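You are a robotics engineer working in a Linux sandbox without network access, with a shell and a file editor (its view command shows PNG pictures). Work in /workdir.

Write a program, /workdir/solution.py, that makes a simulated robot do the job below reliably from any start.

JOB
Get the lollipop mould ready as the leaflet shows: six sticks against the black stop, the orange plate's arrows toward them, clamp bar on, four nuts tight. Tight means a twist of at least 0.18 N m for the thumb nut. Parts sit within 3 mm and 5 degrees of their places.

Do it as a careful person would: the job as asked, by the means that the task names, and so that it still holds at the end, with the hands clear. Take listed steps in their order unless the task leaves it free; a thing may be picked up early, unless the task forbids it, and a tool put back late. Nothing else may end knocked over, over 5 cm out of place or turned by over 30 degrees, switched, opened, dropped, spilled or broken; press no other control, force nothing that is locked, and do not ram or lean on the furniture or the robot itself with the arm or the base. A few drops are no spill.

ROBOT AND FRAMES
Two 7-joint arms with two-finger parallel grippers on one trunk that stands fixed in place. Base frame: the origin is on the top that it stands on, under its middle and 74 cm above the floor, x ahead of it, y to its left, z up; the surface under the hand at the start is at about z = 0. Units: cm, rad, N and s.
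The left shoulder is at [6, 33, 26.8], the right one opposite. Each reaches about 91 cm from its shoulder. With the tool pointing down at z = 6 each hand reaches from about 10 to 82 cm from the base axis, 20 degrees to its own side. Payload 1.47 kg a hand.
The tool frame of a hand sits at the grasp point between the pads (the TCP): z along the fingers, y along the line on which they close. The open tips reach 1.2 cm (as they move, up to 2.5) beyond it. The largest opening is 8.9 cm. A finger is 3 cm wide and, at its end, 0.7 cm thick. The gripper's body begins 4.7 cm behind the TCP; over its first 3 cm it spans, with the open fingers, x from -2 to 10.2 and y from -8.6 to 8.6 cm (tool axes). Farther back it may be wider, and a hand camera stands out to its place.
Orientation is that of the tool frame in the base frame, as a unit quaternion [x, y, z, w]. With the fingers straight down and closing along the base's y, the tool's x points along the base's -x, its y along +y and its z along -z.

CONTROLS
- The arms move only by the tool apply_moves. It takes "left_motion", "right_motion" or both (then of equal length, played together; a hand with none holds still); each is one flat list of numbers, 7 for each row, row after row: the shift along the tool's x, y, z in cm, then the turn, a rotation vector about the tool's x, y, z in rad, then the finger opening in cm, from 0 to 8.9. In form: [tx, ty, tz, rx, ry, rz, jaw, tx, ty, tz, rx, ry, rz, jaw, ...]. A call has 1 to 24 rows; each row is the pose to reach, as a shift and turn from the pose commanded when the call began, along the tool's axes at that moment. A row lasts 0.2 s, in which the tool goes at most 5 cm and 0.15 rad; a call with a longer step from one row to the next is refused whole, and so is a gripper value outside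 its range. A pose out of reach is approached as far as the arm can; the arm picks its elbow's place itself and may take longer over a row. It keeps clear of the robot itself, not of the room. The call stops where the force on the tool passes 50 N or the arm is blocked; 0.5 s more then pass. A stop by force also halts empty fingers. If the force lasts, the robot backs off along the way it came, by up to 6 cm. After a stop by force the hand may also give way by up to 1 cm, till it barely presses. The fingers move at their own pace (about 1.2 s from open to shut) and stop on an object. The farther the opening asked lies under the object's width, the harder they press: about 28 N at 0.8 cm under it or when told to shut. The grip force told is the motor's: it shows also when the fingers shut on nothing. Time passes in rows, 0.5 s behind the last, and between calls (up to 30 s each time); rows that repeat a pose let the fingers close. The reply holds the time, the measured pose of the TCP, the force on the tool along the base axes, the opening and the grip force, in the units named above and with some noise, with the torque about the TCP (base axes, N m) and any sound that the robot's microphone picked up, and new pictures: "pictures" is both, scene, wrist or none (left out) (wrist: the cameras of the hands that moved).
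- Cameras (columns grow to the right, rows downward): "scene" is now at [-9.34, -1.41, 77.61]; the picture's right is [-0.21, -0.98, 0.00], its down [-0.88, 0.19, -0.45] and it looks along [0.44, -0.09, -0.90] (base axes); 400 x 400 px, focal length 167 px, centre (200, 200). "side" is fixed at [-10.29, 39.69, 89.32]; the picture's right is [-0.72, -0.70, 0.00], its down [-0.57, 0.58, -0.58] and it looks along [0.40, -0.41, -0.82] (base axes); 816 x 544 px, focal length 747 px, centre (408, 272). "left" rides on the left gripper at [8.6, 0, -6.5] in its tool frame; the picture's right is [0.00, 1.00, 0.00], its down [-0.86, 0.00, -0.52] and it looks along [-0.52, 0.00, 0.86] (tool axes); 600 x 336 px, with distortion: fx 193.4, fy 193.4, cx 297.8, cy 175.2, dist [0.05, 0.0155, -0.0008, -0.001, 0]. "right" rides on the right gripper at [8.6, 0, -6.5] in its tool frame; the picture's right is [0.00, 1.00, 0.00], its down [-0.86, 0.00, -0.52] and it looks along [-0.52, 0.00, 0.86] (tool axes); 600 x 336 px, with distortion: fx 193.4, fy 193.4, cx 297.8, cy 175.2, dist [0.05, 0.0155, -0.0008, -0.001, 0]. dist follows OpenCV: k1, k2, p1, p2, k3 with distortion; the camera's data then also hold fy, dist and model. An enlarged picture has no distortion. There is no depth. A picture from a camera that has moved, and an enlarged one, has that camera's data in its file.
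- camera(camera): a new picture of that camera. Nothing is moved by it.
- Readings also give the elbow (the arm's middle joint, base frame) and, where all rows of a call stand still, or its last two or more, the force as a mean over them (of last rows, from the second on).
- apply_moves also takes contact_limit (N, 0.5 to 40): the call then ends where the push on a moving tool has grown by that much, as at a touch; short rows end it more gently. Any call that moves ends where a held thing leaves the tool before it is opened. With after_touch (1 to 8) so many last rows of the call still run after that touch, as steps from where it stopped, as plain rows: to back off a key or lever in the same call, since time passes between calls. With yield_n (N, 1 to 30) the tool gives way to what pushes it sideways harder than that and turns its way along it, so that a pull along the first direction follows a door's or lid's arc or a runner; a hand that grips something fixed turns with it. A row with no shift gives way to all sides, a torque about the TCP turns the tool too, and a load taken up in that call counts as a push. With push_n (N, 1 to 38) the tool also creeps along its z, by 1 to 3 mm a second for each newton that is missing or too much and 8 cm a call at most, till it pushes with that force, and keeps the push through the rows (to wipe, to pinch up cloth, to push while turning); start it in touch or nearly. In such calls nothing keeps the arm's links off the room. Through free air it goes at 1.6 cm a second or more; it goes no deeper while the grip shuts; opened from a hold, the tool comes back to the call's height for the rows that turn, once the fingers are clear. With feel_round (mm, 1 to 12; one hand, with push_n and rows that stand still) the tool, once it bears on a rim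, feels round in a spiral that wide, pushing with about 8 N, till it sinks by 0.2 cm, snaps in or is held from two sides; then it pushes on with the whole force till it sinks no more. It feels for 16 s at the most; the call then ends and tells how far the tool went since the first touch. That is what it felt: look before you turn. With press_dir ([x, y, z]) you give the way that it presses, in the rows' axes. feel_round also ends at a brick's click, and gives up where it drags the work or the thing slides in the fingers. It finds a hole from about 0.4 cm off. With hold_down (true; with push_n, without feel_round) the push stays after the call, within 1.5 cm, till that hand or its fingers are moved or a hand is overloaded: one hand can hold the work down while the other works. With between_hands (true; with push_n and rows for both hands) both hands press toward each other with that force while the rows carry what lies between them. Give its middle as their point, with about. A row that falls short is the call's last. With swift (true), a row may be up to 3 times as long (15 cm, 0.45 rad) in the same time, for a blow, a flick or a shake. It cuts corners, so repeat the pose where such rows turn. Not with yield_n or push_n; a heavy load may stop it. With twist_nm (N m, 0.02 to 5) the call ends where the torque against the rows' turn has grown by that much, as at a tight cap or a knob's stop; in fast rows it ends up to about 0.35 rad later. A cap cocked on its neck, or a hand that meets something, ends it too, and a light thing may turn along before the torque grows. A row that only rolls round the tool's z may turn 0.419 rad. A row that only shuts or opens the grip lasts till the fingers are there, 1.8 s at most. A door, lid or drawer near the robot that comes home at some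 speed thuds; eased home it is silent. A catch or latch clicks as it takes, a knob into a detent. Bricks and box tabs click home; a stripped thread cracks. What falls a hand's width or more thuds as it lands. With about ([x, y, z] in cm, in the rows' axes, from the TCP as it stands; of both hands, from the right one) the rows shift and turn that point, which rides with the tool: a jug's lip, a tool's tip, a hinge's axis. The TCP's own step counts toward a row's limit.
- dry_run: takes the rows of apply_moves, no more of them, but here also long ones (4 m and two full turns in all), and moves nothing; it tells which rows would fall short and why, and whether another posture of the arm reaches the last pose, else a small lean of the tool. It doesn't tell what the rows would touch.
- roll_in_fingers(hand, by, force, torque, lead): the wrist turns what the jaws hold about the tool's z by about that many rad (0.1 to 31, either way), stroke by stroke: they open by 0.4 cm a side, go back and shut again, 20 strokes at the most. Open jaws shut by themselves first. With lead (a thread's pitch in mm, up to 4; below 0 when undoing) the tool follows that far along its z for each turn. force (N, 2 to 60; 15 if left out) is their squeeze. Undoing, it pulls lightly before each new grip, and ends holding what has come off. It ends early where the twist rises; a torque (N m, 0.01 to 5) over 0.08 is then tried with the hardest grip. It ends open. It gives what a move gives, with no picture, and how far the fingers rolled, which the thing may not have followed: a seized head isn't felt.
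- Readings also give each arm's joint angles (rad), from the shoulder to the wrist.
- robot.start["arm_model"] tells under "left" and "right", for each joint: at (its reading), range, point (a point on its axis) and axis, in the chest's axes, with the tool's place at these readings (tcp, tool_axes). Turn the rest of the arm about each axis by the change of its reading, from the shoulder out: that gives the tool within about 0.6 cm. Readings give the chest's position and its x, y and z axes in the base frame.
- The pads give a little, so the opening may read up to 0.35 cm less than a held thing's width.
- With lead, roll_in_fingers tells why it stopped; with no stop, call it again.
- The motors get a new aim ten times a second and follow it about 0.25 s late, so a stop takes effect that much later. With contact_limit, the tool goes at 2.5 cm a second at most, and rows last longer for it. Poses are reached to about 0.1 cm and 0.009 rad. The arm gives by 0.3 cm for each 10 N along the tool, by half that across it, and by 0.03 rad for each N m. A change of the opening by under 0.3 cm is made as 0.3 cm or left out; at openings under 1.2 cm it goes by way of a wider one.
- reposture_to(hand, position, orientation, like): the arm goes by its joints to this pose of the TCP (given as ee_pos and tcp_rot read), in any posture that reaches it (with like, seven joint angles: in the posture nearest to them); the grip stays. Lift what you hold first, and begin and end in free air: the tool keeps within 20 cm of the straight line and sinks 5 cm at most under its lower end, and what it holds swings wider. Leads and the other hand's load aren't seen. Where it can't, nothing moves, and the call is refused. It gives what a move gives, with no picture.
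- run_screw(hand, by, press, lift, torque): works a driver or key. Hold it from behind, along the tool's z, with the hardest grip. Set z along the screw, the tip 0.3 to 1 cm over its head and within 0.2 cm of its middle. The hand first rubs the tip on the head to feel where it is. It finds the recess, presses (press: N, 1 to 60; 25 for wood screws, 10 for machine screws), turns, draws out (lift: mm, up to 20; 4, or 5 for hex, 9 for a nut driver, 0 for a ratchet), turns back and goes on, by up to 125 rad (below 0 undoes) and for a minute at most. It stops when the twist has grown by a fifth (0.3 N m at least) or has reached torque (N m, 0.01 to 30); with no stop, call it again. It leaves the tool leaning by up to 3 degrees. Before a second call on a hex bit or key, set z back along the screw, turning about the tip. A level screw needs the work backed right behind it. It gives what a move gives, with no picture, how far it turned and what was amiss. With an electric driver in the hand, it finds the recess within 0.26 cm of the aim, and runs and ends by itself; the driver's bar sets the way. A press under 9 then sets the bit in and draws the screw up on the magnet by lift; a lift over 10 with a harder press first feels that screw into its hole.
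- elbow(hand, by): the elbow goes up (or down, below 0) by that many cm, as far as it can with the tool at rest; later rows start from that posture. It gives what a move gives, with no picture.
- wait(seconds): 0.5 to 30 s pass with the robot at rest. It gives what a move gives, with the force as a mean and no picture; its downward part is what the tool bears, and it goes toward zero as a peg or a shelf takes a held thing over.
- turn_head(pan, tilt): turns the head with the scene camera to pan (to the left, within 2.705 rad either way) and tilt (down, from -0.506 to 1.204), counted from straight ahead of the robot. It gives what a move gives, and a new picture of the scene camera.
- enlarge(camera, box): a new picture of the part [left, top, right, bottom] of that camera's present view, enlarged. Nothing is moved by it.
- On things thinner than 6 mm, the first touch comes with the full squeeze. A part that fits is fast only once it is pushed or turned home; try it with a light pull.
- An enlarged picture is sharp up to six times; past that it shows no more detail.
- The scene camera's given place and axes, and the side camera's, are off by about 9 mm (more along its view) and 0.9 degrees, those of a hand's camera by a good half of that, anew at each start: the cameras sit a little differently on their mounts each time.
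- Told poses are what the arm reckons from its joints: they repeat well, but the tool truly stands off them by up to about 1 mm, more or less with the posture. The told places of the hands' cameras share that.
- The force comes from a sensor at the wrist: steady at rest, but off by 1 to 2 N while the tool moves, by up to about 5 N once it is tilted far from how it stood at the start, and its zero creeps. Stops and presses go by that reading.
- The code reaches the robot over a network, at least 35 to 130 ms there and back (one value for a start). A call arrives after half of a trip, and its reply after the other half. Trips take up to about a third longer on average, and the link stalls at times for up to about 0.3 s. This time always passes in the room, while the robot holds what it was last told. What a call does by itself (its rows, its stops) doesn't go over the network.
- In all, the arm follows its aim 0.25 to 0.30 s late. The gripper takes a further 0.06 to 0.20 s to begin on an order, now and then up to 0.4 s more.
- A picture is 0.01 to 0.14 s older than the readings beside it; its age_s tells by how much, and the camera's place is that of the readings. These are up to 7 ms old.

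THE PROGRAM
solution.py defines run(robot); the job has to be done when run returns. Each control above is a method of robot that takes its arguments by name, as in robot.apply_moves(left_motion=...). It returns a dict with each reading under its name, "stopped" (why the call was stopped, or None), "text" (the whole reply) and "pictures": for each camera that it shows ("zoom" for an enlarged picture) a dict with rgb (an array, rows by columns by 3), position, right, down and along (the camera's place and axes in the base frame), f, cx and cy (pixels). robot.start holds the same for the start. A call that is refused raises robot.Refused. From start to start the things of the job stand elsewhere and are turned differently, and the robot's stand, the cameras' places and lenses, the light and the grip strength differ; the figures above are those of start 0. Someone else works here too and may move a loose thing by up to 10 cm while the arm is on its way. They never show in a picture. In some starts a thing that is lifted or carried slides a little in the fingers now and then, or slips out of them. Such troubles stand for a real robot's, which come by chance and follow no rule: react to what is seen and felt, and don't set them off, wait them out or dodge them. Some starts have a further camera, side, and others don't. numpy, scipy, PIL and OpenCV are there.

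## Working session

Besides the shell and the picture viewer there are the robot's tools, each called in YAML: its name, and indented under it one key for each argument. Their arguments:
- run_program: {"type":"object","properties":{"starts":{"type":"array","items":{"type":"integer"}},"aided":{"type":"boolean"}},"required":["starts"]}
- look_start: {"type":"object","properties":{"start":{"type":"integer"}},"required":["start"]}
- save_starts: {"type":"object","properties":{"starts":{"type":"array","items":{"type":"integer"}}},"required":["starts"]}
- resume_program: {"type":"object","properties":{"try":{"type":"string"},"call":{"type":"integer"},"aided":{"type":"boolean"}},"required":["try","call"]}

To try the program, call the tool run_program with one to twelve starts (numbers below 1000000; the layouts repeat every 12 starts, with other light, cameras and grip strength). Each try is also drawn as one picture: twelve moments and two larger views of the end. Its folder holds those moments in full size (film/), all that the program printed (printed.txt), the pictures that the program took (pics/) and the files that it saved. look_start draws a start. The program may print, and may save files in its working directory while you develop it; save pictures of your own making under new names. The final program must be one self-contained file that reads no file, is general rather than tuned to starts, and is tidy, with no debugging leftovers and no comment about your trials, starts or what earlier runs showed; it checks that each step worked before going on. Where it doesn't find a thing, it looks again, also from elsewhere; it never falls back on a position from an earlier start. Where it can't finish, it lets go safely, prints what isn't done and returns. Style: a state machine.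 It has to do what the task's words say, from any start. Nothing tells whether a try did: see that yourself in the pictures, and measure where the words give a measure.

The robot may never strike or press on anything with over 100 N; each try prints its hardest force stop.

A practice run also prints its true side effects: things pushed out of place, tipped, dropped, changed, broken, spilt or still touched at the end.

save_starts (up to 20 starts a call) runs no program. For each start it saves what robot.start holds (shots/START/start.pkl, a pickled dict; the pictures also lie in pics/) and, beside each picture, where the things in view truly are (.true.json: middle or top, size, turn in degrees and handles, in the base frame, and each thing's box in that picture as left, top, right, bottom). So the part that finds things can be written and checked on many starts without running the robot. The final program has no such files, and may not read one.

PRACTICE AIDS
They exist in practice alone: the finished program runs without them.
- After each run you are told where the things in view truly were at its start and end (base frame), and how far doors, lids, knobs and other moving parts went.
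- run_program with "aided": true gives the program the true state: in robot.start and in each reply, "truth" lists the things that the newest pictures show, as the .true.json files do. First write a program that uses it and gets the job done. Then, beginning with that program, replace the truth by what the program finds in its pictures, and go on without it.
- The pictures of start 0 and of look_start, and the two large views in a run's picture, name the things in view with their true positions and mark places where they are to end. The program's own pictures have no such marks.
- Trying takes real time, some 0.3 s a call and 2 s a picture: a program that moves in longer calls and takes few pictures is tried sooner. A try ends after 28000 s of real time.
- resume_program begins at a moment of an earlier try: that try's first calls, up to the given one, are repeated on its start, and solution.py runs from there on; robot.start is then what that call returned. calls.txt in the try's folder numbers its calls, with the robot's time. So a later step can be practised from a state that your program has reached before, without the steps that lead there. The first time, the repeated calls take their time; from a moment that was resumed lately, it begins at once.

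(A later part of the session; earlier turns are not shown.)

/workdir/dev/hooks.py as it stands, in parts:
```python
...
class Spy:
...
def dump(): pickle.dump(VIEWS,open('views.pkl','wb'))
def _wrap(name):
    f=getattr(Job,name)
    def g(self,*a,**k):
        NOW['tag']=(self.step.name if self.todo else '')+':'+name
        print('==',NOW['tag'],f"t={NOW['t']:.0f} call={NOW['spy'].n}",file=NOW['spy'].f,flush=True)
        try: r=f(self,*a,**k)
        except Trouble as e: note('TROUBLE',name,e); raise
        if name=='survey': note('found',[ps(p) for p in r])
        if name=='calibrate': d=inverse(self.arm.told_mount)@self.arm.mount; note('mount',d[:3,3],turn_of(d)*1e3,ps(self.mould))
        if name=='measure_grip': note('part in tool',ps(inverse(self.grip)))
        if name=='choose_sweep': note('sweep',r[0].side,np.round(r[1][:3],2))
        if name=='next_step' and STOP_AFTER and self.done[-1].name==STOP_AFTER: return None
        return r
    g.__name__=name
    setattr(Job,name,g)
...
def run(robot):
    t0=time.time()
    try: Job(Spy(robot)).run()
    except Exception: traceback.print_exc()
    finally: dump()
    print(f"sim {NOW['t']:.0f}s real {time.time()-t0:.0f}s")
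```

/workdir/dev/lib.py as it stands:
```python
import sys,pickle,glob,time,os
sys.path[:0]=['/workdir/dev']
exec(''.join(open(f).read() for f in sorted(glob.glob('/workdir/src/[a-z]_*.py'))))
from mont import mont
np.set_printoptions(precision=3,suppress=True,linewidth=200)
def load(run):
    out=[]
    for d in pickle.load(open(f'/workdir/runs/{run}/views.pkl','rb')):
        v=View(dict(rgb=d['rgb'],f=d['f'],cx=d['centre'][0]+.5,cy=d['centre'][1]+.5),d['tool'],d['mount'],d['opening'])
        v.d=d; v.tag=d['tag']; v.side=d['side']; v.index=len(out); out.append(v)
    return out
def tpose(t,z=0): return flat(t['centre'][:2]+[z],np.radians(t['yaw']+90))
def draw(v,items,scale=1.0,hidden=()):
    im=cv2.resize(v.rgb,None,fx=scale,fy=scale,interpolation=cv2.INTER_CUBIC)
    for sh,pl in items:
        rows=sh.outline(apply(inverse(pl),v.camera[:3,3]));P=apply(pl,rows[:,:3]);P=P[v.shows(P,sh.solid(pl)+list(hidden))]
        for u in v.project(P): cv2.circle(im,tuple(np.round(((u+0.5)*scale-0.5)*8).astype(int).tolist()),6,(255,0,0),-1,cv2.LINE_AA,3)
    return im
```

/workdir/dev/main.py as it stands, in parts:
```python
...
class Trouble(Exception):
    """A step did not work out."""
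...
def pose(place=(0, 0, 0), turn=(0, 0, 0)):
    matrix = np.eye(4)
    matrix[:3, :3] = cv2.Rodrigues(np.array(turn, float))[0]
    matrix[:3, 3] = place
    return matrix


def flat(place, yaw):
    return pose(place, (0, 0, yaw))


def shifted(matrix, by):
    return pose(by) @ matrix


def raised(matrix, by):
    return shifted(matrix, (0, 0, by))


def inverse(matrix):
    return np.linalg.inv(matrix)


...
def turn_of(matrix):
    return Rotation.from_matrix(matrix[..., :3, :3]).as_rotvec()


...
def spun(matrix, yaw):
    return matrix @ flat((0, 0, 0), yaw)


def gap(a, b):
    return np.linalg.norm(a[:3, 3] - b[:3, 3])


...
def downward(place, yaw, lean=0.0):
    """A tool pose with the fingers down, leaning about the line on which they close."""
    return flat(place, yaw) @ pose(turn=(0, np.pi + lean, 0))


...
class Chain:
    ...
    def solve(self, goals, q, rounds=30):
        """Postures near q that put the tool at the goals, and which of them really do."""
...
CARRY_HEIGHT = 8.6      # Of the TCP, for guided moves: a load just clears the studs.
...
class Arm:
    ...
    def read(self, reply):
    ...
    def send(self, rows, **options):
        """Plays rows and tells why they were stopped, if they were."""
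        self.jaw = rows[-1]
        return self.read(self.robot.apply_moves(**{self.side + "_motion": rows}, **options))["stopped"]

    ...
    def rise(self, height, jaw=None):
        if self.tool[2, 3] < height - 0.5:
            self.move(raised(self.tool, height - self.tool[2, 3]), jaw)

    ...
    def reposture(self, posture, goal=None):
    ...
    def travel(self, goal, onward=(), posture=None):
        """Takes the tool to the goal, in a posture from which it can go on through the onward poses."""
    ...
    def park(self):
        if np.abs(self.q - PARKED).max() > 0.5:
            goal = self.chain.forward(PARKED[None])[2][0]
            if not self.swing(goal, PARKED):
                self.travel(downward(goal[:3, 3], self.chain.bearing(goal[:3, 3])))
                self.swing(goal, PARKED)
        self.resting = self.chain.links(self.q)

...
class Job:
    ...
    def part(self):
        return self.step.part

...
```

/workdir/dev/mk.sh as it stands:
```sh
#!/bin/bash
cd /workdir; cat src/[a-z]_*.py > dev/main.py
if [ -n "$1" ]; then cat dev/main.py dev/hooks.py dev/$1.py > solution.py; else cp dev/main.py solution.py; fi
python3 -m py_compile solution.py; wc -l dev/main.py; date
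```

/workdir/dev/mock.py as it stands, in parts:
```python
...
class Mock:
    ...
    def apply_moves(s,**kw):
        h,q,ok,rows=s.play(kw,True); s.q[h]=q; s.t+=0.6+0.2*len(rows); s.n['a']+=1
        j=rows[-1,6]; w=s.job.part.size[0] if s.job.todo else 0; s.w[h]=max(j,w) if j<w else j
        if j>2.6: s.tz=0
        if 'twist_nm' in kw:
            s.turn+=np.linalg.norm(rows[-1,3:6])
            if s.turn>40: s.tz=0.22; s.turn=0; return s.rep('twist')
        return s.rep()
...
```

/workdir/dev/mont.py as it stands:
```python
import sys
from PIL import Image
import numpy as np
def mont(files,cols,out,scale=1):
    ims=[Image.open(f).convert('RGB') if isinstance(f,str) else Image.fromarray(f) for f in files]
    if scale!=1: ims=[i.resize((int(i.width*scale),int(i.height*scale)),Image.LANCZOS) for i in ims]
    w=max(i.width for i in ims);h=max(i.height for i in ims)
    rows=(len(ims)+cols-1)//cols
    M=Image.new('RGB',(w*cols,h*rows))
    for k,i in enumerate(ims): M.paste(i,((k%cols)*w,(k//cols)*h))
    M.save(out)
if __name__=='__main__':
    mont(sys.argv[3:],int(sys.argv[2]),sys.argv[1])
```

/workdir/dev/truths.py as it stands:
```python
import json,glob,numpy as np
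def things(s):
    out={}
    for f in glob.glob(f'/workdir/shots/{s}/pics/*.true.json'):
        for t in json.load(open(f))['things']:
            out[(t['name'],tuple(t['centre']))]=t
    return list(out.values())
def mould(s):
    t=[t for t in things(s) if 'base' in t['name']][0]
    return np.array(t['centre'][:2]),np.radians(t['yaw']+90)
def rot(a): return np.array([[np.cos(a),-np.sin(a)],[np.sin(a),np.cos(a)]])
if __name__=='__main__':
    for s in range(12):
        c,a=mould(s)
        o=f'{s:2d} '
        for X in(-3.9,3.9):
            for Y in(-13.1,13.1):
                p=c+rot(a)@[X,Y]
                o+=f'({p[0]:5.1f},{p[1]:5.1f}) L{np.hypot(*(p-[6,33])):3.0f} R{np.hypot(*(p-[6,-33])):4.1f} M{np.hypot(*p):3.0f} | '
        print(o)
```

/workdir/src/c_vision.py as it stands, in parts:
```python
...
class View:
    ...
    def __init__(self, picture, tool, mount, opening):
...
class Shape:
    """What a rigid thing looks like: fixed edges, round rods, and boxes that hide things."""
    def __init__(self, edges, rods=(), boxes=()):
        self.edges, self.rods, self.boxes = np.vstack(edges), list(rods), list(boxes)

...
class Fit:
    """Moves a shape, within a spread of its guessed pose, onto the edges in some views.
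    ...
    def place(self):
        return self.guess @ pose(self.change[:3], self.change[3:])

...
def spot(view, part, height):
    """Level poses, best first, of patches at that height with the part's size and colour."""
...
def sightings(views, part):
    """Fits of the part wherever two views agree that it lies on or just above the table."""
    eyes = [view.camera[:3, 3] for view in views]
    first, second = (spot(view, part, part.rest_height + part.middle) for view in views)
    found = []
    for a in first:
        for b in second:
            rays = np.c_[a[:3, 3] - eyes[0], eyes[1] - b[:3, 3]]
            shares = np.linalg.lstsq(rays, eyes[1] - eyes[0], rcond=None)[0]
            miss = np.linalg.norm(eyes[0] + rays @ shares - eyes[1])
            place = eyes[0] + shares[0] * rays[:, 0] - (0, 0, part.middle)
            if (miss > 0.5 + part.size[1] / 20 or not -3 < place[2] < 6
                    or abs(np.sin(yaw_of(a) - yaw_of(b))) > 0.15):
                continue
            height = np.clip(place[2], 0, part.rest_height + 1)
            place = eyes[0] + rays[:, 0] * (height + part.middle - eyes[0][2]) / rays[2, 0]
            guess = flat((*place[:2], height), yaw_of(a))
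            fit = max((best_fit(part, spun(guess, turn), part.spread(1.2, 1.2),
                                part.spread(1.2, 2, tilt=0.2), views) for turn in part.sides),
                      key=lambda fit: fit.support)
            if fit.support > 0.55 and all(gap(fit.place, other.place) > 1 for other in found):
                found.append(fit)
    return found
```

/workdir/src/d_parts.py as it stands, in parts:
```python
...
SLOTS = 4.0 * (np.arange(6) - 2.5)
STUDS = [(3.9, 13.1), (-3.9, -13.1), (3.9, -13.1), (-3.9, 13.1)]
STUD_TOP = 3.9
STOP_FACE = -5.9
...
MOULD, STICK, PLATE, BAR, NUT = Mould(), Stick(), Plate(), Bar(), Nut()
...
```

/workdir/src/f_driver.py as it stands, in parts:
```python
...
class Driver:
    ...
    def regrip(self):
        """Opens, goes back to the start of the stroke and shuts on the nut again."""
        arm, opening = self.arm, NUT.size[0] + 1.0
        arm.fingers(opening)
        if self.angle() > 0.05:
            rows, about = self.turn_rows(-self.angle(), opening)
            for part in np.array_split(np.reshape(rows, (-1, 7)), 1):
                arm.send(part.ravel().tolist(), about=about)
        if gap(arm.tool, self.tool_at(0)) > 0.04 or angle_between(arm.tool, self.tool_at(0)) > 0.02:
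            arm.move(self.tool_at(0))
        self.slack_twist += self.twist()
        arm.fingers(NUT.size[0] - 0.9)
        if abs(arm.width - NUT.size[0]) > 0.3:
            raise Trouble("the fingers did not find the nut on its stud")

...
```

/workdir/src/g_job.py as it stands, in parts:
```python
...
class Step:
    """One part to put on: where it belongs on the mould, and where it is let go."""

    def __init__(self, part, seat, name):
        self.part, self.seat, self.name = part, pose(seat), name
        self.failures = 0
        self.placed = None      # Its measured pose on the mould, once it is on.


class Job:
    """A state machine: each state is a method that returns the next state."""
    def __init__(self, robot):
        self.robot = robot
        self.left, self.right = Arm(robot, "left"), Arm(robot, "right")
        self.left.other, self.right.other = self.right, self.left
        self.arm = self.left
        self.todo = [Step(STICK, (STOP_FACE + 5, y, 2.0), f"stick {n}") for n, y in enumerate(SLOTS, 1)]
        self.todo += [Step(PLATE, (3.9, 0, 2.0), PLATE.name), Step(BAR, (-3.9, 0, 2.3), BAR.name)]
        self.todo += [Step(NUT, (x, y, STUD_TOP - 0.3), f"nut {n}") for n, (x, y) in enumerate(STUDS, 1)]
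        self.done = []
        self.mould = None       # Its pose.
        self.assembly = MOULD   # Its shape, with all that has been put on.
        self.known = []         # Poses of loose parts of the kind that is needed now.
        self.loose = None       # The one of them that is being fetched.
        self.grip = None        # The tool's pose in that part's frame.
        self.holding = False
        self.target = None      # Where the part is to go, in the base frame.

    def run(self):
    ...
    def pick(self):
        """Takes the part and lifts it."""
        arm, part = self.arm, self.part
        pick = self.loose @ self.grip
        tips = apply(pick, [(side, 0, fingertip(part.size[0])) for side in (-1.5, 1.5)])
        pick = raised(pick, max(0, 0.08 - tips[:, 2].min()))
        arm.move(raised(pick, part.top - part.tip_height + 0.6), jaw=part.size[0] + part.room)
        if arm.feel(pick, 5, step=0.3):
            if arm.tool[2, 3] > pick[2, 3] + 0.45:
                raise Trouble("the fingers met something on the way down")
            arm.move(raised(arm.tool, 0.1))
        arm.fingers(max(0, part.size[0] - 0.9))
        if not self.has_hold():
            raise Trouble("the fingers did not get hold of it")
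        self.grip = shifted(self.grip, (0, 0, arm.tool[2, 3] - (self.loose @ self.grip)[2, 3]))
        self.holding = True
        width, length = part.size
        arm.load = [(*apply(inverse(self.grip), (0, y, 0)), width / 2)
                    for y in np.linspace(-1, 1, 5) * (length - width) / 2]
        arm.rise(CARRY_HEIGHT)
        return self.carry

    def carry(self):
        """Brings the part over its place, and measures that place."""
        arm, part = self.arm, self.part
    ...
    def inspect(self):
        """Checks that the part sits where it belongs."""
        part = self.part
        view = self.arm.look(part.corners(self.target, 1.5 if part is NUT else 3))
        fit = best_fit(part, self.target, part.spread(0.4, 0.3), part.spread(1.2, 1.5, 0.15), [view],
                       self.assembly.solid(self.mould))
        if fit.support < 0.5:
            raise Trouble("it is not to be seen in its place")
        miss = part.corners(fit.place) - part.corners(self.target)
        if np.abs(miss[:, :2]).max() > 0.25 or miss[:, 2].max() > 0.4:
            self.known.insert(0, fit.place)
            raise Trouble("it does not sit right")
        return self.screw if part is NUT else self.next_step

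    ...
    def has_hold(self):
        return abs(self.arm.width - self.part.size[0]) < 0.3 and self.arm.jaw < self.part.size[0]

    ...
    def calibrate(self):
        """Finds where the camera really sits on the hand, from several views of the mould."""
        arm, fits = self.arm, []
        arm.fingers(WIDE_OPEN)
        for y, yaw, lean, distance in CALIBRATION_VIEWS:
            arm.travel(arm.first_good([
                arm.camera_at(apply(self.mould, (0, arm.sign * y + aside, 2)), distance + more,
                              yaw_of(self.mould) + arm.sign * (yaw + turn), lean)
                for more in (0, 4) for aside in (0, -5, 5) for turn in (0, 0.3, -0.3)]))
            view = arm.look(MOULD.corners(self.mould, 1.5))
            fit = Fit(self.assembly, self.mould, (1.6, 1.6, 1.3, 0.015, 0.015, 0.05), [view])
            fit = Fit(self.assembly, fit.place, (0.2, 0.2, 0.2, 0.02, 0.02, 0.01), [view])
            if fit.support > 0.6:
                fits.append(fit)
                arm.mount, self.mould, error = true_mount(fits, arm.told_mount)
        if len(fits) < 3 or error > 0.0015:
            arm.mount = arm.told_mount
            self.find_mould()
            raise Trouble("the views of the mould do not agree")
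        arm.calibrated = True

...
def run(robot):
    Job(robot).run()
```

```bash
cd /workdir/dev && cat > w4.py <<'E'
from lib import *
from truths import things
MT=pickle.load(open('mounts.pkl','rb'))
for s in range(12,24):
    V=load(f'009_start{s}'); T=things(s%12)
    for v in V: v.mount=MT[s,v.side]
    o=f'{s} '
    for part,name in((PLATE,'top plate'),(BAR,'clamp bar')):
        tt=[t for t in T if name in t['name']][0]
        for v in [v for v in V if v.side=='right' and (v.tag=='survey' or 'far' in v.tag)]:
            o+=f'|{part.name[0]} '+' '.join(f"{np.hypot(*(p[:2,3]-tt['centre'][:2])):.1f}" for p in spot(v,part,part.rest_height+part.middle))
    print(o)
V=load('010_start24'); F=sightings(V[55:57],STICK)
mont([draw(v,[(STICK,f.place) for f in F]) for v in V[55:57]],2,'m1.png')
E
python3 w4.py
```

```text
12 |o 0.3|o 8.7|o 0.1|o |c 0.5|c 7.5|c |c 0.2
13 |o 0.2|o 5.9|o 0.2|o |c 0.2|c 6.5|c 0.4|c 0.3
14 |o 0.2|o 5.9|o 0.1|o 0.2|c 0.9|c 7.9|c |c 0.3
15 |o 0.1|o 8.9|o 0.2|o |c 0.3|c |c 0.3|c 0.3
16 |o 0.2|o |o 0.3|o |c 0.2|c |c 0.2|c 0.2
17 |o 0.1|o 0.9|o 0.3|o |c 0.7|c 6.3|c |c 0.2
18 |o 0.4|o 4.9|o 0.1|o |c 0.2|c |c |c 0.4
19 |o 1.4|o 5.4|o 0.1|o |c 0.4|c |c |c 0.2
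20 |o 0.3|o 5.3|o 0.1|o |c 0.2|c 5.8|c 0.1|c 0.2
21 |o 0.4|o 9.7|o 0.1|o |c 0.3|c |c 0.3|c 0.2
22 |o 0.1|o 0.3|o 0.0|o |c |c 0.2|c |c 0.0
23 |o 0.2|o |o 0.3|o |c 0.1|c |c 0.2|c 0.2
```

View /workdir/dev/m1.png

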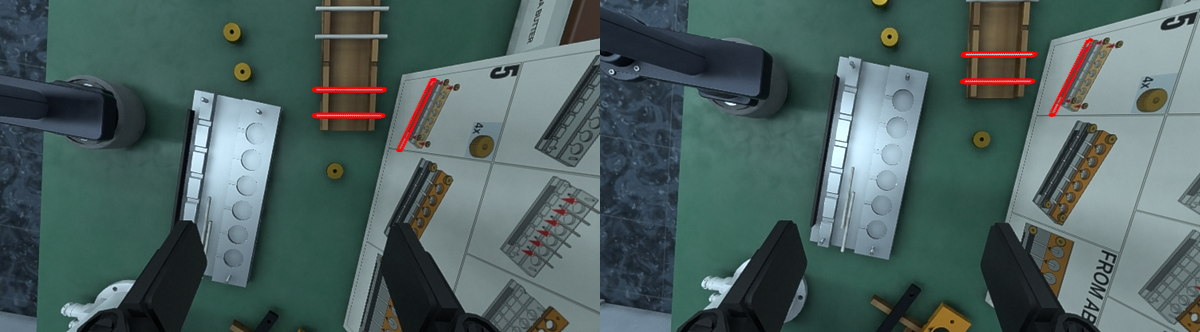

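```bash
cd /workdir && cat > dev/ed.py <<'E'
def sub(f,a,b):
    f='/workdir/src/'+f if '/' not in f else f
    s=open(f).read(); assert s.count(a)==1,(f,a,s.count(a)); open(f,'w').write(s.replace(a,b))
def between(f,a,b,new):
    f='/workdir/src/'+f if '/' not in f else f
    s=open(f).read(); assert s.count(a)==1,(f,a,s.count(a)); i=s.index(a); j=s.index(b,i+1) if b else len(s); open(f,'w').write(s[:i]+new+s[j:])
E
cd dev && python3 - <<'E'
from ed import *
sub('c_vision.py','''            if fit.support > 0.55 and all(gap(fit.place, other.place) > 1 for other in found):''',
'''            if (fit.support > 0.55 and fit.place[2, 3] + part.middle < 4
                    and all(gap(fit.place, other.place) > 1 for other in found)):''')
sub('g_job.py','''    def __init__(self, part, seat, name):
        self.part, self.seat, self.name = part, pose(seat), name
        self.failures = 0
        self.placed = None      # Its measured pose on the mould, once it is on.
''','''    def __init__(self, name, part, place, yaw=0.0):
        self.name, self.part, self.seat = name, part, flat(place, yaw)
        self.failures = 0
''')
between('g_job.py','        self.todo = [Step(STICK','        self.done = []','''        self.todo = [Step(f"stick {n}", STICK, (STOP_FACE + 5, y, 2.0), np.pi / 2)
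                     for n, y in enumerate(SLOTS, 1)]
        self.todo += [Step(PLATE.name, PLATE, (3.9, 0, 2.0)), Step(BAR.name, BAR, (-3.9, 0, 2.3))]
        self.todo += [Step(f"nut {n}", NUT, (x, y, STUD_TOP - 0.3))
                      for n, (x, y) in enumerate(STUDS, 1)]
''')
sub('g_job.py','''        self.loose = None       #''','''        self.astray = []        # The pose of a part that has missed its place.
        self.loose = None       #''')
sub('g_job.py','''        arm.rise(CARRY_HEIGHT)
        return self.carry
''','''        arm.rise(CARRY_HEIGHT)
        if not self.has_hold():
            raise Trouble("it slipped out of the fingers")
        return self.carry
''')
sub('g_job.py','''            self.known.insert(0, fit.place)
''','''            self.astray = [fit.place]
''')
sub('g_job.py','''        self.known = []
        return self.find if''','''        self.known, self.astray = self.astray, []
        return self.find if''')
sub('g_job.py','''            fit = Fit(self.assembly, fit.place, (0.2, 0.2, 0.2, 0.02, 0.02, 0.01), [view])
''','')
sub('f_driver.py','''            for part in np.array_split(np.reshape(rows, (-1, 7)), 1):
                arm.send(part.ravel().tolist(), about=about)
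''','''            arm.send(rows, about=about)
''')
sub('/workdir/dev/hooks.py','''        try: r=f(self,*a,**k)
''','''        if name in('find','screw','carry'): save(self,name)
        try: r=f(self,*a,**k)
''')
sub('/workdir/dev/hooks.py','''def _wrap(name):''','''import copy
def save(J,name):
    d=dict(state=name,arm=J.arm.side,todo=len(J.todo),job={k:getattr(J,k) for k in 'mould known loose grip holding target'.split()},
      assembly=(J.assembly.edges,J.assembly.rods,J.assembly.boxes),start={k:J.robot.start[k] for k in('arm_model','chest position')},
      arms={a.side:{k:(getattr(a,k) if k!='lens' else a.lens) for k in 'jaw resting mould load lens told_mount mount calibrated'.split()} for a in(J.left,J.right)})
    pickle.dump(d,open(f"state_{NOW['spy'].n}.pkl",'wb'))
def restore(robot,path):
    d=pickle.load(open(path,'rb')); st=dict(robot.start); st.update(d['start']); st['pictures']={s:d['arms'][s]['lens'] for s in d['arms']}
    spy=Spy(robot); spy.start=st; spy.n=int(path.split('_')[-1][:-4])
    if 'left_ee_pos' not in st: st.update({k:v for k,v in robot.wait(seconds=0.5).items() if k!='pictures'}); spy.n+=1
    J=Job(spy)
    for k,v in d['job'].items(): setattr(J,k,v)
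    for a in(J.left,J.right):
        for k,v in d['arms'][a.side].items(): setattr(a,k,v)
    J.arm=getattr(J,d['arm']); J.done,J.todo=J.todo[:-d['todo']],J.todo[-d['todo']:]
    J.assembly=Shape([d['assembly'][0]],*d['assembly'][1:]); J.prepare=getattr(J,d['state'])
    return J
RESUME=None
def _wrap(name):''')
sub('/workdir/dev/hooks.py','''    try: Job(Spy(robot)).run()''','''    try: (restore(robot,RESUME) if RESUME else Job(Spy(robot))).run()''')
E
cd .. && python3 dev/mock.py 0 10 && dev/mk.sh t_dev
```

```text
The mould is ready.
0 sim 642 cpu 7 {'r': 31, 'a': 341, 'short': 0} sL sL sL sL sL sL oR cR0.5 nL [L0 4.9] nL [L0 3.1] nL [L0 4.9] nL-0.3 [L0 4.2]
The mould is ready.
10 sim 680 cpu 8 {'r': 49, 'a': 338, 'short': 0} sL sL sL sL0.3 sL0.3 sL0.3 oR0.3 cR0.5 nL-0.3 [R0 4.9] nL [L0 4.2] nL-0.3 [L0 4.9] nL-0.5 [R0 3.7]
1390 dev/main.py
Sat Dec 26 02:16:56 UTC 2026
```

run_program:
  starts: [24,34,27,31]
  aided: true

```text
start 24: the program ran to its end; ended at 82 s after 69 calls; force stops 0; side effects: none; picture: runs/011_start24/film.png
truly, at the start (base frame, cm): lollipop mould base middle [18.7, -8.5, 2.0], turned -91.0 degrees; lollipop stick middle [32.4, 24.1, 1.9], turned -80.0 degrees; lollipop stick middle [33.0, 20.6, 1.9], turned -80.0 degrees; lollipop stick middle [33.7, 17.0, 1.9], turned -80.0 degrees; lollipop stick middle [34.3, 13.5, 1.9], turned -80.0 degrees; lollipop stick middle [34.9, 9.9, 1.9], turned -80.0 degrees; lollipop stick middle [35.6, 6.4, 1.9], turned -80.0 degrees; mould top plate middle [31.6, -43.6, 1.9], turned -114.0 degrees; clamp bar middle [24.3, -40.3, 1.8], turned -114.0 degrees; thumb nut middle [30.4, 30.5, 0.8], turned -100.0 degrees; thumb nut middle [16.9, 14.9, 0.8], turned -102.0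 degrees; thumb nut middle [19.2, 9.8, 0.8], turned -81.0 degrees; thumb nut middle [35.3, -2.0, 0.8], turned -116.0 degrees; mould leaflet middle [52.0, -7.2, 13.3], turned -90.0 degrees; stick rest middle [34.0, 15.2, 1.1], turned -80.0 degrees; cocoa butter tub middle [63.5, 23.5, 4.8], turned -90.0 degrees
truly, at the end (base frame, cm): lollipop mould base middle [18.7, -8.5, 2.0], turned -91.0 degrees; lollipop stick middle [32.4, 24.1, 1.9], turned -80.0 degrees; lollipop stick middle [33.0, 20.6, 1.9], turned -80.0 degrees; lollipop stick middle [33.6, 17.0, 1.9], turned -80.0 degrees; lollipop stick middle [34.3, 13.5, 1.9], turned -80.0 degrees; lollipop stick middle [34.9, 9.9, 1.9], turned -80.0 degrees; lollipop stick middle [35.4, 6.3, 1.9], turned -79.0 degrees; mould top plate middle [31.6, -43.6, 1.9], turned -114.0 degrees; clamp bar middle [24.3, -40.3, 1.8], turned -114.0 degrees; thumb nut middle [30.4, 30.5, 0.8], turned -100.0 degrees; thumb nut middle [16.9, 14.9, 0.8], turned -102.0 degrees; thumb nut middle [19.2, 9.8, 0.8], turned -81.0 degrees; thumb nut middle [35.3, -2.0, 0.8], turned -116.0 degrees; milk powder tub middle [63.5, -62.0, 4.8], turned -90.0 degrees; plate rest middle [27.9, -42.0, 0.7], turned -114.0 degrees; icing sugar tub middle [63.5, -43.5, 4.8], turned -90.0 degrees
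stick 1: it came to rest 4 mm too high
stick 1: it came to rest 3 mm too high
stick 1: it came to rest 3 mm too high
Not done: stick 1, stick 2, stick 3, stick 4, stick 5, stick 6, orange plate, clamp bar, nut 1, nut 2, nut 3, nut 4
sim 82s real 111s

start 34: the program ran to its end; ended at 101 s after 77 calls; force stops 0; side effects: none; picture: runs/011_start34/film.png
truly, at the start (base frame, cm): lollipop mould base middle [20.1, 14.8, 2.0], turned -96.0 degrees; lollipop stick middle [35.8, 55.6, 1.9], turned -94.0 degrees; lollipop stick middle [35.5, 52.1, 1.9], turned -94.0 degrees; lollipop stick middle [35.3, 48.5, 1.9], turned -94.0 degrees; lollipop stick middle [35.0, 44.9, 1.9], turned -94.0 degrees; lollipop stick middle [34.7, 41.3, 1.9], turned -94.0 degrees; lollipop stick middle [34.5, 37.7, 1.9], turned -94.0 degrees; mould top plate middle [22.1, -18.9, 1.9], turned -91.0 degrees; clamp bar middle [14.1, -18.9, 1.8], turned -91.0 degrees; thumb nut middle [19.0, 48.4, 0.8], turned -72.0 degrees; thumb nut middle [16.7, 35.5, 0.8], turned -68.0 degrees; thumb nut middle [18.9, 42.1, 0.8], turned -109.0 degrees; thumb nut middle [31.7, 25.3, 0.8], turned -88.0 degrees; mould leaflet middle [52.8, 18.1, 13.3], turned -92.0 degrees; icing sugar tub middle [63.5, -18.5, 4.8], turned -90.0 degrees; plate rest middle [18.1, -18.9, 0.7], turned -91.0 degrees
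truly, at the end (base frame, cm): lollipop mould base middle [20.1, 14.8, 2.0], turned -96.0 degrees; lollipop stick middle [35.8, 55.6, 1.9], turned -94.0 degrees; lollipop stick middle [35.5, 52.1, 1.9], turned -94.0 degrees; lollipop stick middle [35.3, 48.5, 1.9], turned -94.0 degrees; lollipop stick middle [35.0, 44.9, 1.9], turned -94.0 degrees; lollipop stick middle [34.7, 41.2, 1.9], turned -94.0 degrees; lollipop stick middle [34.5, 37.7, 1.9], turned -94.0 degrees; mould top plate middle [22.1, -18.9, 1.9], turned -91.0 degrees; clamp bar middle [14.1, -18.9, 1.8], turned -91.0 degrees; thumb nut middle [19.0, 48.4, 0.8], turned -72.0 degrees; thumb nut middle [16.7, 35.5, 0.8], turned -68.0 degrees; thumb nut middle [18.9, 42.1, 0.8], turned -109.0 degrees; thumb nut middle [31.7, 25.3, 0.8], turned -88.0 degrees; stick rest middle [35.1, 46.6, 1.1], turned -94.0 degrees; sprinkles tub middle [63.5, 67.0, 4.8], turned -90.0 degrees; cocoa butter tub middle [63.5, 48.5, 4.8], turned -90.0 degrees
stick 1: it came to rest 4 mm too high
stick 1: it came to rest 3 mm too high
stick 1: it came to rest 2 mm too high
Not done: stick 1, stick 2, stick 3, stick 4, stick 5, stick 6, orange plate, clamp bar, nut 1, nut 2, nut 3, nut 4
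sim 101s real 146s

start 27: the program ran to its end; ended at 418 s after 359 calls; force stops 0; side effects: none; picture: runs/011_start27/film.png
truly, at the start (base frame, cm): lollipop mould base middle [14.6, -11.2, 2.0], turned -92.0 degrees; lollipop stick middle [33.9, 24.5, 1.9], turned -98.0 degrees; lollipop stick middle [33.4, 21.0, 1.9], turned -98.0 degrees; lollipop stick middle [32.8, 17.4, 1.9], turned -98.0 degrees; lollipop stick middle [32.3, 13.8, 1.9], turned -98.0 degrees; lollipop stick middle [31.8, 10.3, 1.9], turned -98.0 degrees; lollipop stick middle [31.3, 6.7, 1.9], turned -98.0 degrees; mould top plate middle [31.3, -45.2, 1.9], turned -82.0 degrees; clamp bar middle [23.3, -46.3, 1.8], turned -82.0 degrees; thumb nut middle [22.8, 28.1, 0.8], turned -113.0 degrees; thumb nut middle [6.0, 11.8, 0.8], turned -51.0 degrees; thumb nut middle [14.7, 9.2, 0.8], turned -101.0 degrees; thumb nut middle [21.6, 9.3, 0.8], turned -98.0 degrees; mould leaflet middle [50.2, -9.6, 13.3], turned -90.0 degrees; stick rest middle [32.6, 15.6, 1.1], turned -98.0 degrees; cocoa butter tub middle [58.5, 23.5, 4.8], turned -90.0 degrees
truly, at the end (base frame, cm): lollipop mould base middle [14.6, -11.2, 2.0], turned -92.0 degrees; lollipop stick middle [14.0, -1.1, 2.0], turned 88.0 degrees; lollipop stick middle [13.2, -9.1, 2.3], turned -91.0 degrees; lollipop stick middle [13.8, -5.1, 2.0], turned 88.0 degrees; lollipop stick middle [13.5, -13.2, 2.0], turned -92.0 degrees; lollipop stick middle [13.3, -17.2, 2.0], turned -92.0 degrees; lollipop stick middle [13.2, -21.2, 2.0], turned -92.0 degrees; mould top plate middle [18.4, -11.3, 2.5], turned -92.0 degrees; clamp bar middle [23.4, -46.3, 1.8], turned -82.0 degrees; thumb nut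 middle [22.8, 28.1, 0.8], turned -113.0 degrees; thumb nut middle [6.0, 11.8, 0.8], turned -51.0 degrees; thumb nut middle [14.7, 9.2, 0.8], turned -101.0 degrees; thumb nut middle [21.6, 9.3, 0.8], turned -98.0 degrees; milk powder tub middle [58.5, -62.0, 4.8], turned -90.0 degrees; plate rest middle [27.3, -45.7, 0.7], turned -82.0 degrees; icing sugar tub middle [58.5, -43.5, 4.8], turned -90.0 degrees
stick 1: it came to rest 7 mm too high
stick 3: it came to rest 3 mm too high
stick 4: it came to rest 5 mm too high
stick 6: it came to rest 7 mm too high
clamp bar: it came to rest 5 mm too high
clamp bar: it came to rest 14 mm too high
clamp bar: it came to rest 5 mm too high
Not done: clamp bar, nut 1, nut 2, nut 3, nut 4
sim 418s real 632s

start 31: the program ran to its end; ended at 89 s after 69 calls; force stops 0; side effects: none; picture: runs/011_start31/film.png
truly, at the start (base frame, cm): lollipop mould base middle [25.3, -9.9, 2.0], turned -83.0 degrees; lollipop stick middle [37.6, 29.6, 1.9], turned -82.0 degrees; lollipop stick middle [38.1, 26.1, 1.9], turned -82.0 degrees; lollipop stick middle [38.6, 22.5, 1.9], turned -82.0 degrees; lollipop stick middle [39.1, 18.9, 1.9], turned -82.0 degrees; lollipop stick middle [39.6, 15.4, 1.9], turned -82.0 degrees; lollipop stick middle [40.2, 11.8, 1.9], turned -82.0 degrees; mould top plate middle [28.8, -45.7, 1.9], turned -66.0 degrees; clamp bar middle [21.5, -49.0, 1.8], turned -66.0 degrees; thumb nut middle [21.1, 32.1, 0.8], turned -63.0 degrees; thumb nut middle [23.3, 23.8, 0.8], turned -66.0 degrees; thumb nut middle [20.3, 14.7, 0.8], turned -99.0 degrees; thumb nut middle [22.0, 9.7, 0.8], turned -69.0 degrees; mould leaflet middle [61.9, -10.2, 13.3], turned -93.0 degrees; stick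 rest middle [38.9, 20.7, 1.1], turned -82.0 degrees; sprinkles tub middle [68.5, 42.0, 4.8], turned -90.0 degrees
truly, at the end (base frame, cm): lollipop mould base middle [25.3, -9.9, 2.0], turned -83.0 degrees; lollipop stick middle [37.6, 29.6, 1.9], turned -82.0 degrees; lollipop stick middle [38.1, 26.1, 1.9], turned -82.0 degrees; lollipop stick middle [38.6, 22.5, 1.9], turned -82.0 degrees; lollipop stick middle [39.1, 18.9, 1.9], turned -82.0 degrees; lollipop stick middle [39.6, 15.4, 1.9], turned -82.0 degrees; lollipop stick middle [39.9, 11.7, 1.9], turned -82.0 degrees; mould top plate middle [28.8, -45.7, 1.9], turned -66.0 degrees; clamp bar middle [21.5, -49.0, 1.8], turned -66.0 degrees; thumb nut middle [21.1, 32.1, 0.8], turned -63.0 degrees; thumb nut middle [23.3, 23.8, 0.8], turned -66.0 degrees; thumb nut middle [20.3, 14.7, 0.8], turned -99.0 degrees; thumb nut middle [22.0, 9.7, 0.8], turned -69.0 degrees; plate rest middle [25.2, -47.4, 0.7], turned -66.0 degrees; blue plug middle [30.6, 88.5, 0.6], turned -90.0 degrees; milk powder tub middle [68.5, -62.0, 4.8], turned -90.0 degrees
stick 1: it came to rest 5 mm too high
stick 1: it came to rest 2 mm too high
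stick 1: it came to rest 2 mm too high
Not done: stick 1, stick 2, stick 3, stick 4, stick 5, stick 6, orange plate, clamp bar, nut 1, nut 2, nut 3, nut 4
sim 89s real 119s
```

```bash
cd /workdir && sed -n '/stick 1:carry/,$p' runs/011_start24/trace.txt | cut -c1-250 | head -64
```

```text
== stick 1:carry t=46 call=32
33 46.4 dry_r every row is in reach
34 48.7 apply L8 [17.61,-18.58,8.67] y-1.1 l0.00 w0.49 g22.3 F[0.6,-0.4,-0.3] T[0.05,0.08,0.01] q[1.1,0.4,0.3,2.0,-0.1,0.8,-1.7] 
== stick 1:track_mould t=49 call=34
35 48.7 enlar [171, 52, 600, 292] view9
   # fit mould [9] sup 0.92 [18.55, -8.53, 0.02] y-1.4 p-0.001 r-0.000 d [-0.2, -0.2, 0.1, -0.6, 0.2, 0.1]
== stick 1:lower t=49 call=35
== stick 1:measure_grip t=49 call=35
36 48.7 enlar [186, 131, 404, 254] view10
   # fit stick [10] sup 0.82 [17.79, -18.63, 6.48] y-91.4 p-0.001 r0.001 d [0.5, 1.9, -2.2, 0.0, 0.0, -3.0]
   # fit stick [10] sup 0.79 [17.33, -18.61, 6.27] y-91.1 p0.131 r0.001 d [0.4, -2.8, -4.3, 132.2, 0.0, 1.8]
   # part in tool [-0.19, -0.05, 2.19] y90.1 p-0.000 r0.000
37 49.7 apply L1 [17.26,-18.49,8.67] y-1.3 l0.00 w0.49 g22.6 F[0.2,-0.2,-0.1] T[0.04,0.01,0.01] q[1.1,0.4,0.3,2.0,-0.1,0.8,-1.7] 
38 50.5 apply L1 [17.34,-18.42,5.23] y-1.3 l0.00 w0.49 g22.0 F[-0.3,-0.6,0.2] T[0.1,-0.04,0.01] q[1.1,0.4,0.2,2.0,-0.2,0.7,-1.7] 
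39 52.1 apply L7 [17.32,-18.42,4.59] y-1.1 l0.00 w0.49 g22.2 F[-0.1,-0.4,0.2] T[0.06,0.0,0.01] q[1.1,0.5,0.2,2.0,-0.2,0.7,-1.7] stopped in row 5 (left hand): the force on the tool changed by as much as was asked; the commanded pose now lies on the ro
   # TROUBLE lower it came to rest 4 mm too high
== stick 1:recover t=52 call=39
== stick 1:carry t=52 call=39
40 53.1 apply L2 [17.3,-18.41,8.56] y-1.1 l0.00 w0.49 g22.4 F[0.0,-0.6,-0.3] T[0.09,-0.01,0.01] q[1.1,0.4,0.3,2.0,-0.1,0.8,-1.7] 
41 53.1 dry_r every row is in reach
42 53.9 apply L1 [17.31,-18.42,8.65] y-1.3 l-0.01 w0.49 g22.3 F[0.2,-0.4,-0.3] T[0.08,0.02,0.01] q[1.1,0.4,0.3,2.0,-0.2,0.8,-1.7] 
== stick 1:track_mould t=54 call=42
43 53.9 enlar [168, 53, 600, 295] view11
   # fit mould [11] sup 0.93 [18.55, -8.53, 0.02] y-1.3 p-0.000 r0.001 d [0.0, -0.0, -0.0, -0.2, -0.7, 0.5]
== stick 1:lower t=54 call=43
== stick 1:measure_grip t=54 call=43
44 53.9 enlar [208, 134, 381, 231] view12
   # fit stick [12] sup 0.85 [17.54, -18.5, 6.42] y-91.5 p0.008 r0.003 d [0.2, 0.3, -0.4, 0.0, 0.0, -2.5]
   # fit stick [12] sup 0.90 [17.74, -18.47, 6.02] y-91.1 p0.023 r0.003 d [-0.1, 2.3, -4.4, 14.5, -0.0, 4.5]
   # part in tool [-0.21, -0.06, 2.23] y90.2 p-0.000 r0.000
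45 54.9 apply L1 [17.33,-18.44,8.66] y-1.3 l0.00 w0.49 g22.6 F[0.0,-0.6,-0.2] T[0.1,0.0,0.0] q[1.1,0.4,0.3,2.0,-0.1,0.8,-1.7] 
46 55.7 apply L1 [17.28,-18.49,5.22] y-1.3 l0.00 w0.49 g22.3 F[-0.1,-0.4,-0.2] T[0.08,-0.02,-0.01] q[1.1,0.4,0.3,2.0,-0.2,0.7,-1.7] 
47 56.5 apply L1 [17.39,-18.47,5.05] y-0.7 l0.00 w0.49 g22.5 F[-0.2,-0.4,0.0] T[0.06,-0.04,0.01] q[1.1,0.5,0.3,2.0,-0.2,0.7,-1.7] 
48 57.3 apply L1 [17.31,-18.31,5.17] y-1.1 l0.00 w0.49 g21.5 F[-0.2,-0.4,-0.2] T[0.07,-0.04,0.01] q[1.1,0.4,0.3,2.0,-0.2,0.7,-1.7] 
49 58.1 apply L1 [17.39,-18.5,5.18] y-1.3 l0.00 w0.49 g22.4 F[-0.1,-0.3,-0.3] T[0.05,-0.02,0.01] q[1.1,0.5,0.3,2.0,-0.2,0.7,-1.7] 
50 59.6 apply L6 [17.27,-18.51,4.59] y-1.1 l0.00 w0.49 g22.3 F[0.1,-0.5,0.5] T[0.06,0.0,0.02] q[1.1,0.5,0.3,2.0,-0.2,0.7,-1.7] stopped in row 5 (left hand): the force on the tool changed by as much as was asked; the commanded pose now lies on the row
   # TROUBLE lower it came to rest 3 mm too high
== stick 1:recover t=60 call=50
== stick 1:carry t=60 call=50
51 60.6 apply L2 [17.26,-18.46,8.57] y-1.3 l-0.00 w0.49 g21.8 F[-0.2,-0.5,-0.1] T[0.09,-0.03,0.01] q[1.1,0.4,0.3,2.0,-0.2,0.8,-1.7] 
52 60.6 dry_r every row is in reach
53 61.5 apply L1 [17.27,-18.47,8.67] y-0.7 l-0.00 w0.49 g21.7 F[-0.2,-0.6,-0.3] T[0.1,-0.03,0.01] q[1.1,0.4,0.3,2.0,-0.2,0.8,-1.7] 
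== stick 1:track_mould t=62 call=53
54 61.5 enlar [171, 59, 600, 299] view13
   # fit mould [13] sup 0.93 [18.57, -8.51, 0.01] y-1.3 p-0.000 r0.000 d [0.1, 0.2, -0.1, -0.0, -0.2, 0.1]
== stick 1:lower t=62 call=54
== stick 1:measure_grip t=62 call=54
55 61.5 enlar [208, 135, 381, 231] view14
   # fit stick [14] sup 0.81 [17.49, -18.55, 6.42] y-90.9 p0.000 r0.005 d [-0.0, 0.1, -0.2, 0.0, 0.0, 0.2]
   # fit stick [14] sup 0.54 [17.48, -18.55, 6.52] y-91.0 p-0.011 r0.005 d [-0.0, -0.0, 0.8, -11.3, -0.0, -0.5]
   # part in tool [-0.22, -0.06, 2.25] y90.2 p-0.000 r0.000
56 62.4 apply L1 [17.28,-18.38,8.66] y-1.3 l-0.00 w0.49 g21.9 F[-0.1,-0.5,-0.3] T[0.08,-0.02,0.01] q[1.1,0.4,0.3,2.0,-0.2,0.8,-1.7] 
57 63.4 apply L1 [17.27,-18.48,5.1] y-1.1 l0.00 w0.49 g22.7 F[0.0,-0.5,-0.2] T[0.08,-0.01,0.01] q[1.1,0.5,0.3,2.0,-0.2,0.7,-1.7] 
58 64.2 apply L1 [17.43,-18.39,5.2] y-1.3 l-0.01 w0.49 g22.8 F[-0.2,-0.4,-0.3] T[0.07,-0.03,0.01] q[1.1,0.4,0.3,2.0,-0.2,0.7,-1.7] 
59 64.9 apply L1 [17.35,-18.49,5.12] y-1.1 l0.01 w0.49 g22.2 F[0.0,-0.5,-0.4] T[0.08,0.0,0.01] q[1.1,0.5,0.3,2.0,-0.2,0.7,-1.7] 
60 65.7 apply L1 [17.32,-18.4,5.23] y-0.7 l-0.00 w0.49 g22.6 F[0.0,-0.4,-0.1] T[0.07,0.01,0.01] q[1.1,0.4,0.3,2.0,-0.2,0.7,-1.7] 
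61 67.4 apply L7 [17.34,-18.4,4.61] y-1.1 l-0.00 w0.49 g21.9 F[-0.1,-0.3,0.4] T[0.06,0.01,0.01] q[1.1,0.5,0.3,2.0,-0.2,0.7,-1.7] stopped in row 6 (left hand): the force on the tool changed by as much as was asked; the commanded pose now lies on the r
   # TROUBLE lower it came to rest 3 mm too high
== stick 1:give_up t=67 call=61
62 67.4 dry_r every row is in reach
63 69.8 apply L9 [35.41,6.42,8.54] y10.7 l0.00 w0.49 g22.5 F[0.1,-0.4,0.0] T[0.07,0.0,0.02] q[0.6,0.0,0.1,2.5,-0.0,0.6,-2.2] 
64 72.8 apply L12 [35.34,6.37,4.92] y10.6 l0.00 w0.49 g22.0 F[-0.1,-0.5,0.0] T[0.08,-0.01,0.01] q[0.6,0.1,0.1,2.5,-0.0,0.5,-2.2] 
65 74.5 apply L11 [35.41,6.35,3.89] y10.6 l0.00 w0.49 g22.5 F[-0.2,-0.4,0.2] T[0.09,-0.01,0.02] q[0.6,0.1,0.1,2.5,-0.0,0.5,-2.2] stopped in row 6 (left hand): the force on the tool changed by as much as was asked; the commanded pose now lies on the r
66 75.5 apply L1 [35.41,6.35,3.88] y10.6 l0.00 w1.39 g0.0 F[-0.1,-0.6,0.0] T[0.1,-0.01,0.01] q[0.6,0.1,0.1,2.5,-0.0,0.5,-2.2] 
```

```bash
cd /workdir && grep -h -o "stopped in row.*" runs/011_start24/trace.txt | head -1; cat > dev/t_pos.py <<'E'
def run(robot):
    J=Job(Spy(robot)); A=J.left
    J.left.park(); J.right.park()
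    A.travel(downward((22,0,14),0.1))
    C=downward((22,0,12),0.1); A.reposture(A.chain.solve(C[None],A.q[None])[0][0],C)
    rng=np.random.default_rng(1); out=[]
    def step(G,n=1,**kw):
        nonlocal C
        d=inverse(C)@G; r=turn_of(d)
        rows=[[*(d[:3,3]*k/n),*(r*k/n),8.9] for k in range(1,n+1)]
        rep=A.read(robot.apply_moves(left_motion=np.ravel(rows).tolist(),pictures='wrist' if 0 else None,**kw) if 0 else robot.apply_moves(left_motion=np.ravel(rows).tolist(),**kw)); C=G
        out.append((G,A.tool.copy(),A.q.copy()))
        return (A.tool-G)[:3,3],turn_of(A.tool@inverse(G))
    G0=C.copy()
    for k in range(6): step(G0)
    for k in range(12): step(shifted(G0,(0,0.02*(k+1),0)))
    for k in range(12): step(shifted(G0,(0,0.24-0.02*(k+1),0)))
    for k in range(6): step(raised(G0,1),1); step(G0,5)
    for k in range(10): step(raised(G0,-0.15*k))
    for k in range(20): step(shifted(spun(G0,rng.normal()*0.005),rng.normal(size=3)*0.1))
    for k in range(4):
        rep=A.read(robot.wait(seconds=1)); out.append((C,A.tool.copy(),A.q.copy()))
    pickle.dump(out,open('pos.pkl','wb'))
    print(rep['text'])
E
dev/mk.sh t_pos
```

```text
stopped in row 5 (left hand): the force on the tool changed by as much as was asked; the commanded pose now lies on the row's line, as far along as the tool got
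1390 dev/main.py
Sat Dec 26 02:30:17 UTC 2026
```

run_program:
  starts: [0]

```text
start 0: the program ran to its end; ended at 85 s after 82 calls; force stops 0; side effects: none; picture: runs/012_start0/film.png
truly, at the start (base frame, cm): lollipop mould base middle [18.7, -8.5, 2.0], turned -91.0 degrees; lollipop stick middle [32.4, 24.1, 1.9], turned -80.0 degrees; lollipop stick middle [33.0, 20.5, 1.9], turned -80.0 degrees; lollipop stick middle [33.7, 17.0, 1.9], turned -80.0 degrees; lollipop stick middle [34.3, 13.5, 1.9], turned -80.0 degrees; lollipop stick middle [34.9, 9.9, 1.9], turned -80.0 degrees; lollipop stick middle [35.6, 6.4, 1.9], turned -80.0 degrees; mould top plate middle [31.6, -43.6, 1.9], turned -114.0 degrees; clamp bar middle [24.3, -40.3, 1.8], turned -114.0 degrees; thumb nut middle [30.4, 30.5, 0.8], turned -100.0 degrees; thumb nut middle [16.9, 14.9, 0.8], turned -102.0 degrees; thumb nut middle [19.2, 9.8, 0.8], turned -81.0 degrees; thumb nut middle [35.3, -2.0, 0.8], turned -116.0 degrees; mould leaflet middle [52.0, -7.2, 13.3], turned -90.0 degrees; stick rest middle [34.0, 15.2, 1.1], turned -80.0 degrees; cocoa butter tub middle [63.5, 23.5, 4.8], turned -90.0 degrees
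truly, at the end (base frame, cm): lollipop mould base middle [18.7, -8.5, 2.0], turned -91.0 degrees; lollipop stick middle [32.4, 24.1, 1.9], turned -80.0 degrees; lollipop stick middle [33.0, 20.5, 1.9], turned -80.0 degrees; lollipop stick middle [33.7, 17.0, 1.9], turned -80.0 degrees; lollipop stick middle [34.3, 13.5, 1.9], turned -80.0 degrees; lollipop stick middle [34.9, 9.9, 1.9], turned -80.0 degrees; lollipop stick middle [35.6, 6.4, 1.9], turned -80.0 degrees; mould top plate middle [31.6, -43.6, 1.9], turned -114.0 degrees; clamp bar middle [24.3, -40.3, 1.8], turned -114.0 degrees; thumb nut middle [30.4, 30.5, 0.8], turned -100.0 degrees; thumb nut middle [16.9, 14.9, 0.8], turned -102.0 degrees; thumb nut middle [19.2, 9.8, 0.8], turned -81.0 degrees; thumb nut middle [35.3, -2.0, 0.8], turned -116.0 degrees; stick rest middle [34.0, 15.2, 1.1], turned -80.0 degrees; milk powder tub middle [63.5, -62.0, 4.8], turned -90.0 degrees; plate rest middle [27.9, -42.0, 0.7], turned -114.0 degrees
time: 85.3
left_ee_pos: [21.87, 0.01, 11.95]
left_tcp_rot: [-0.051, 0.999, 0.001, 0.001]
left_contact_force: [0.0, -0.7, 0.0]
left_mean force: [-0.07, -0.75, 0.06]
left_wrist_torque: [0.11, -0.01, 0.01]
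left_grip_width: 8.88
left_grip_force: 0.0
left_joint angles: [1.075, -0.175, 0.049, 2.571, 0.009, 0.745, -1.923]
left_elbow: [5.79, 32.81, 56.59]
right_ee_pos: [37.97, -65.16, 16.12]
right_tcp_rot: [0.988, -0.149, 0.03, -0.009]
right_contact_force: [-0.1, 0.2, 0.1]
right_mean force: [-0.09, 0.2, 0.13]
right_wrist_torque: [-0.04, -0.01, 0.0]
right_grip_width: 8.88
right_grip_force: 0.1
right_joint angles: [-2.218, 0.024, 1.414, 2.25, 0.035, 0.852, -0.529]
right_elbow: [9.21, -37.41, 56.1]
chest position: [-0.01, 0.01, 26.8]
chest axes: [[1.0, 0.0, 0.0], [0.0, 1.0, 0.0], [0.0, 0.0, 1.0]]
head pan, tilt: [-0.209, 1.11]
```

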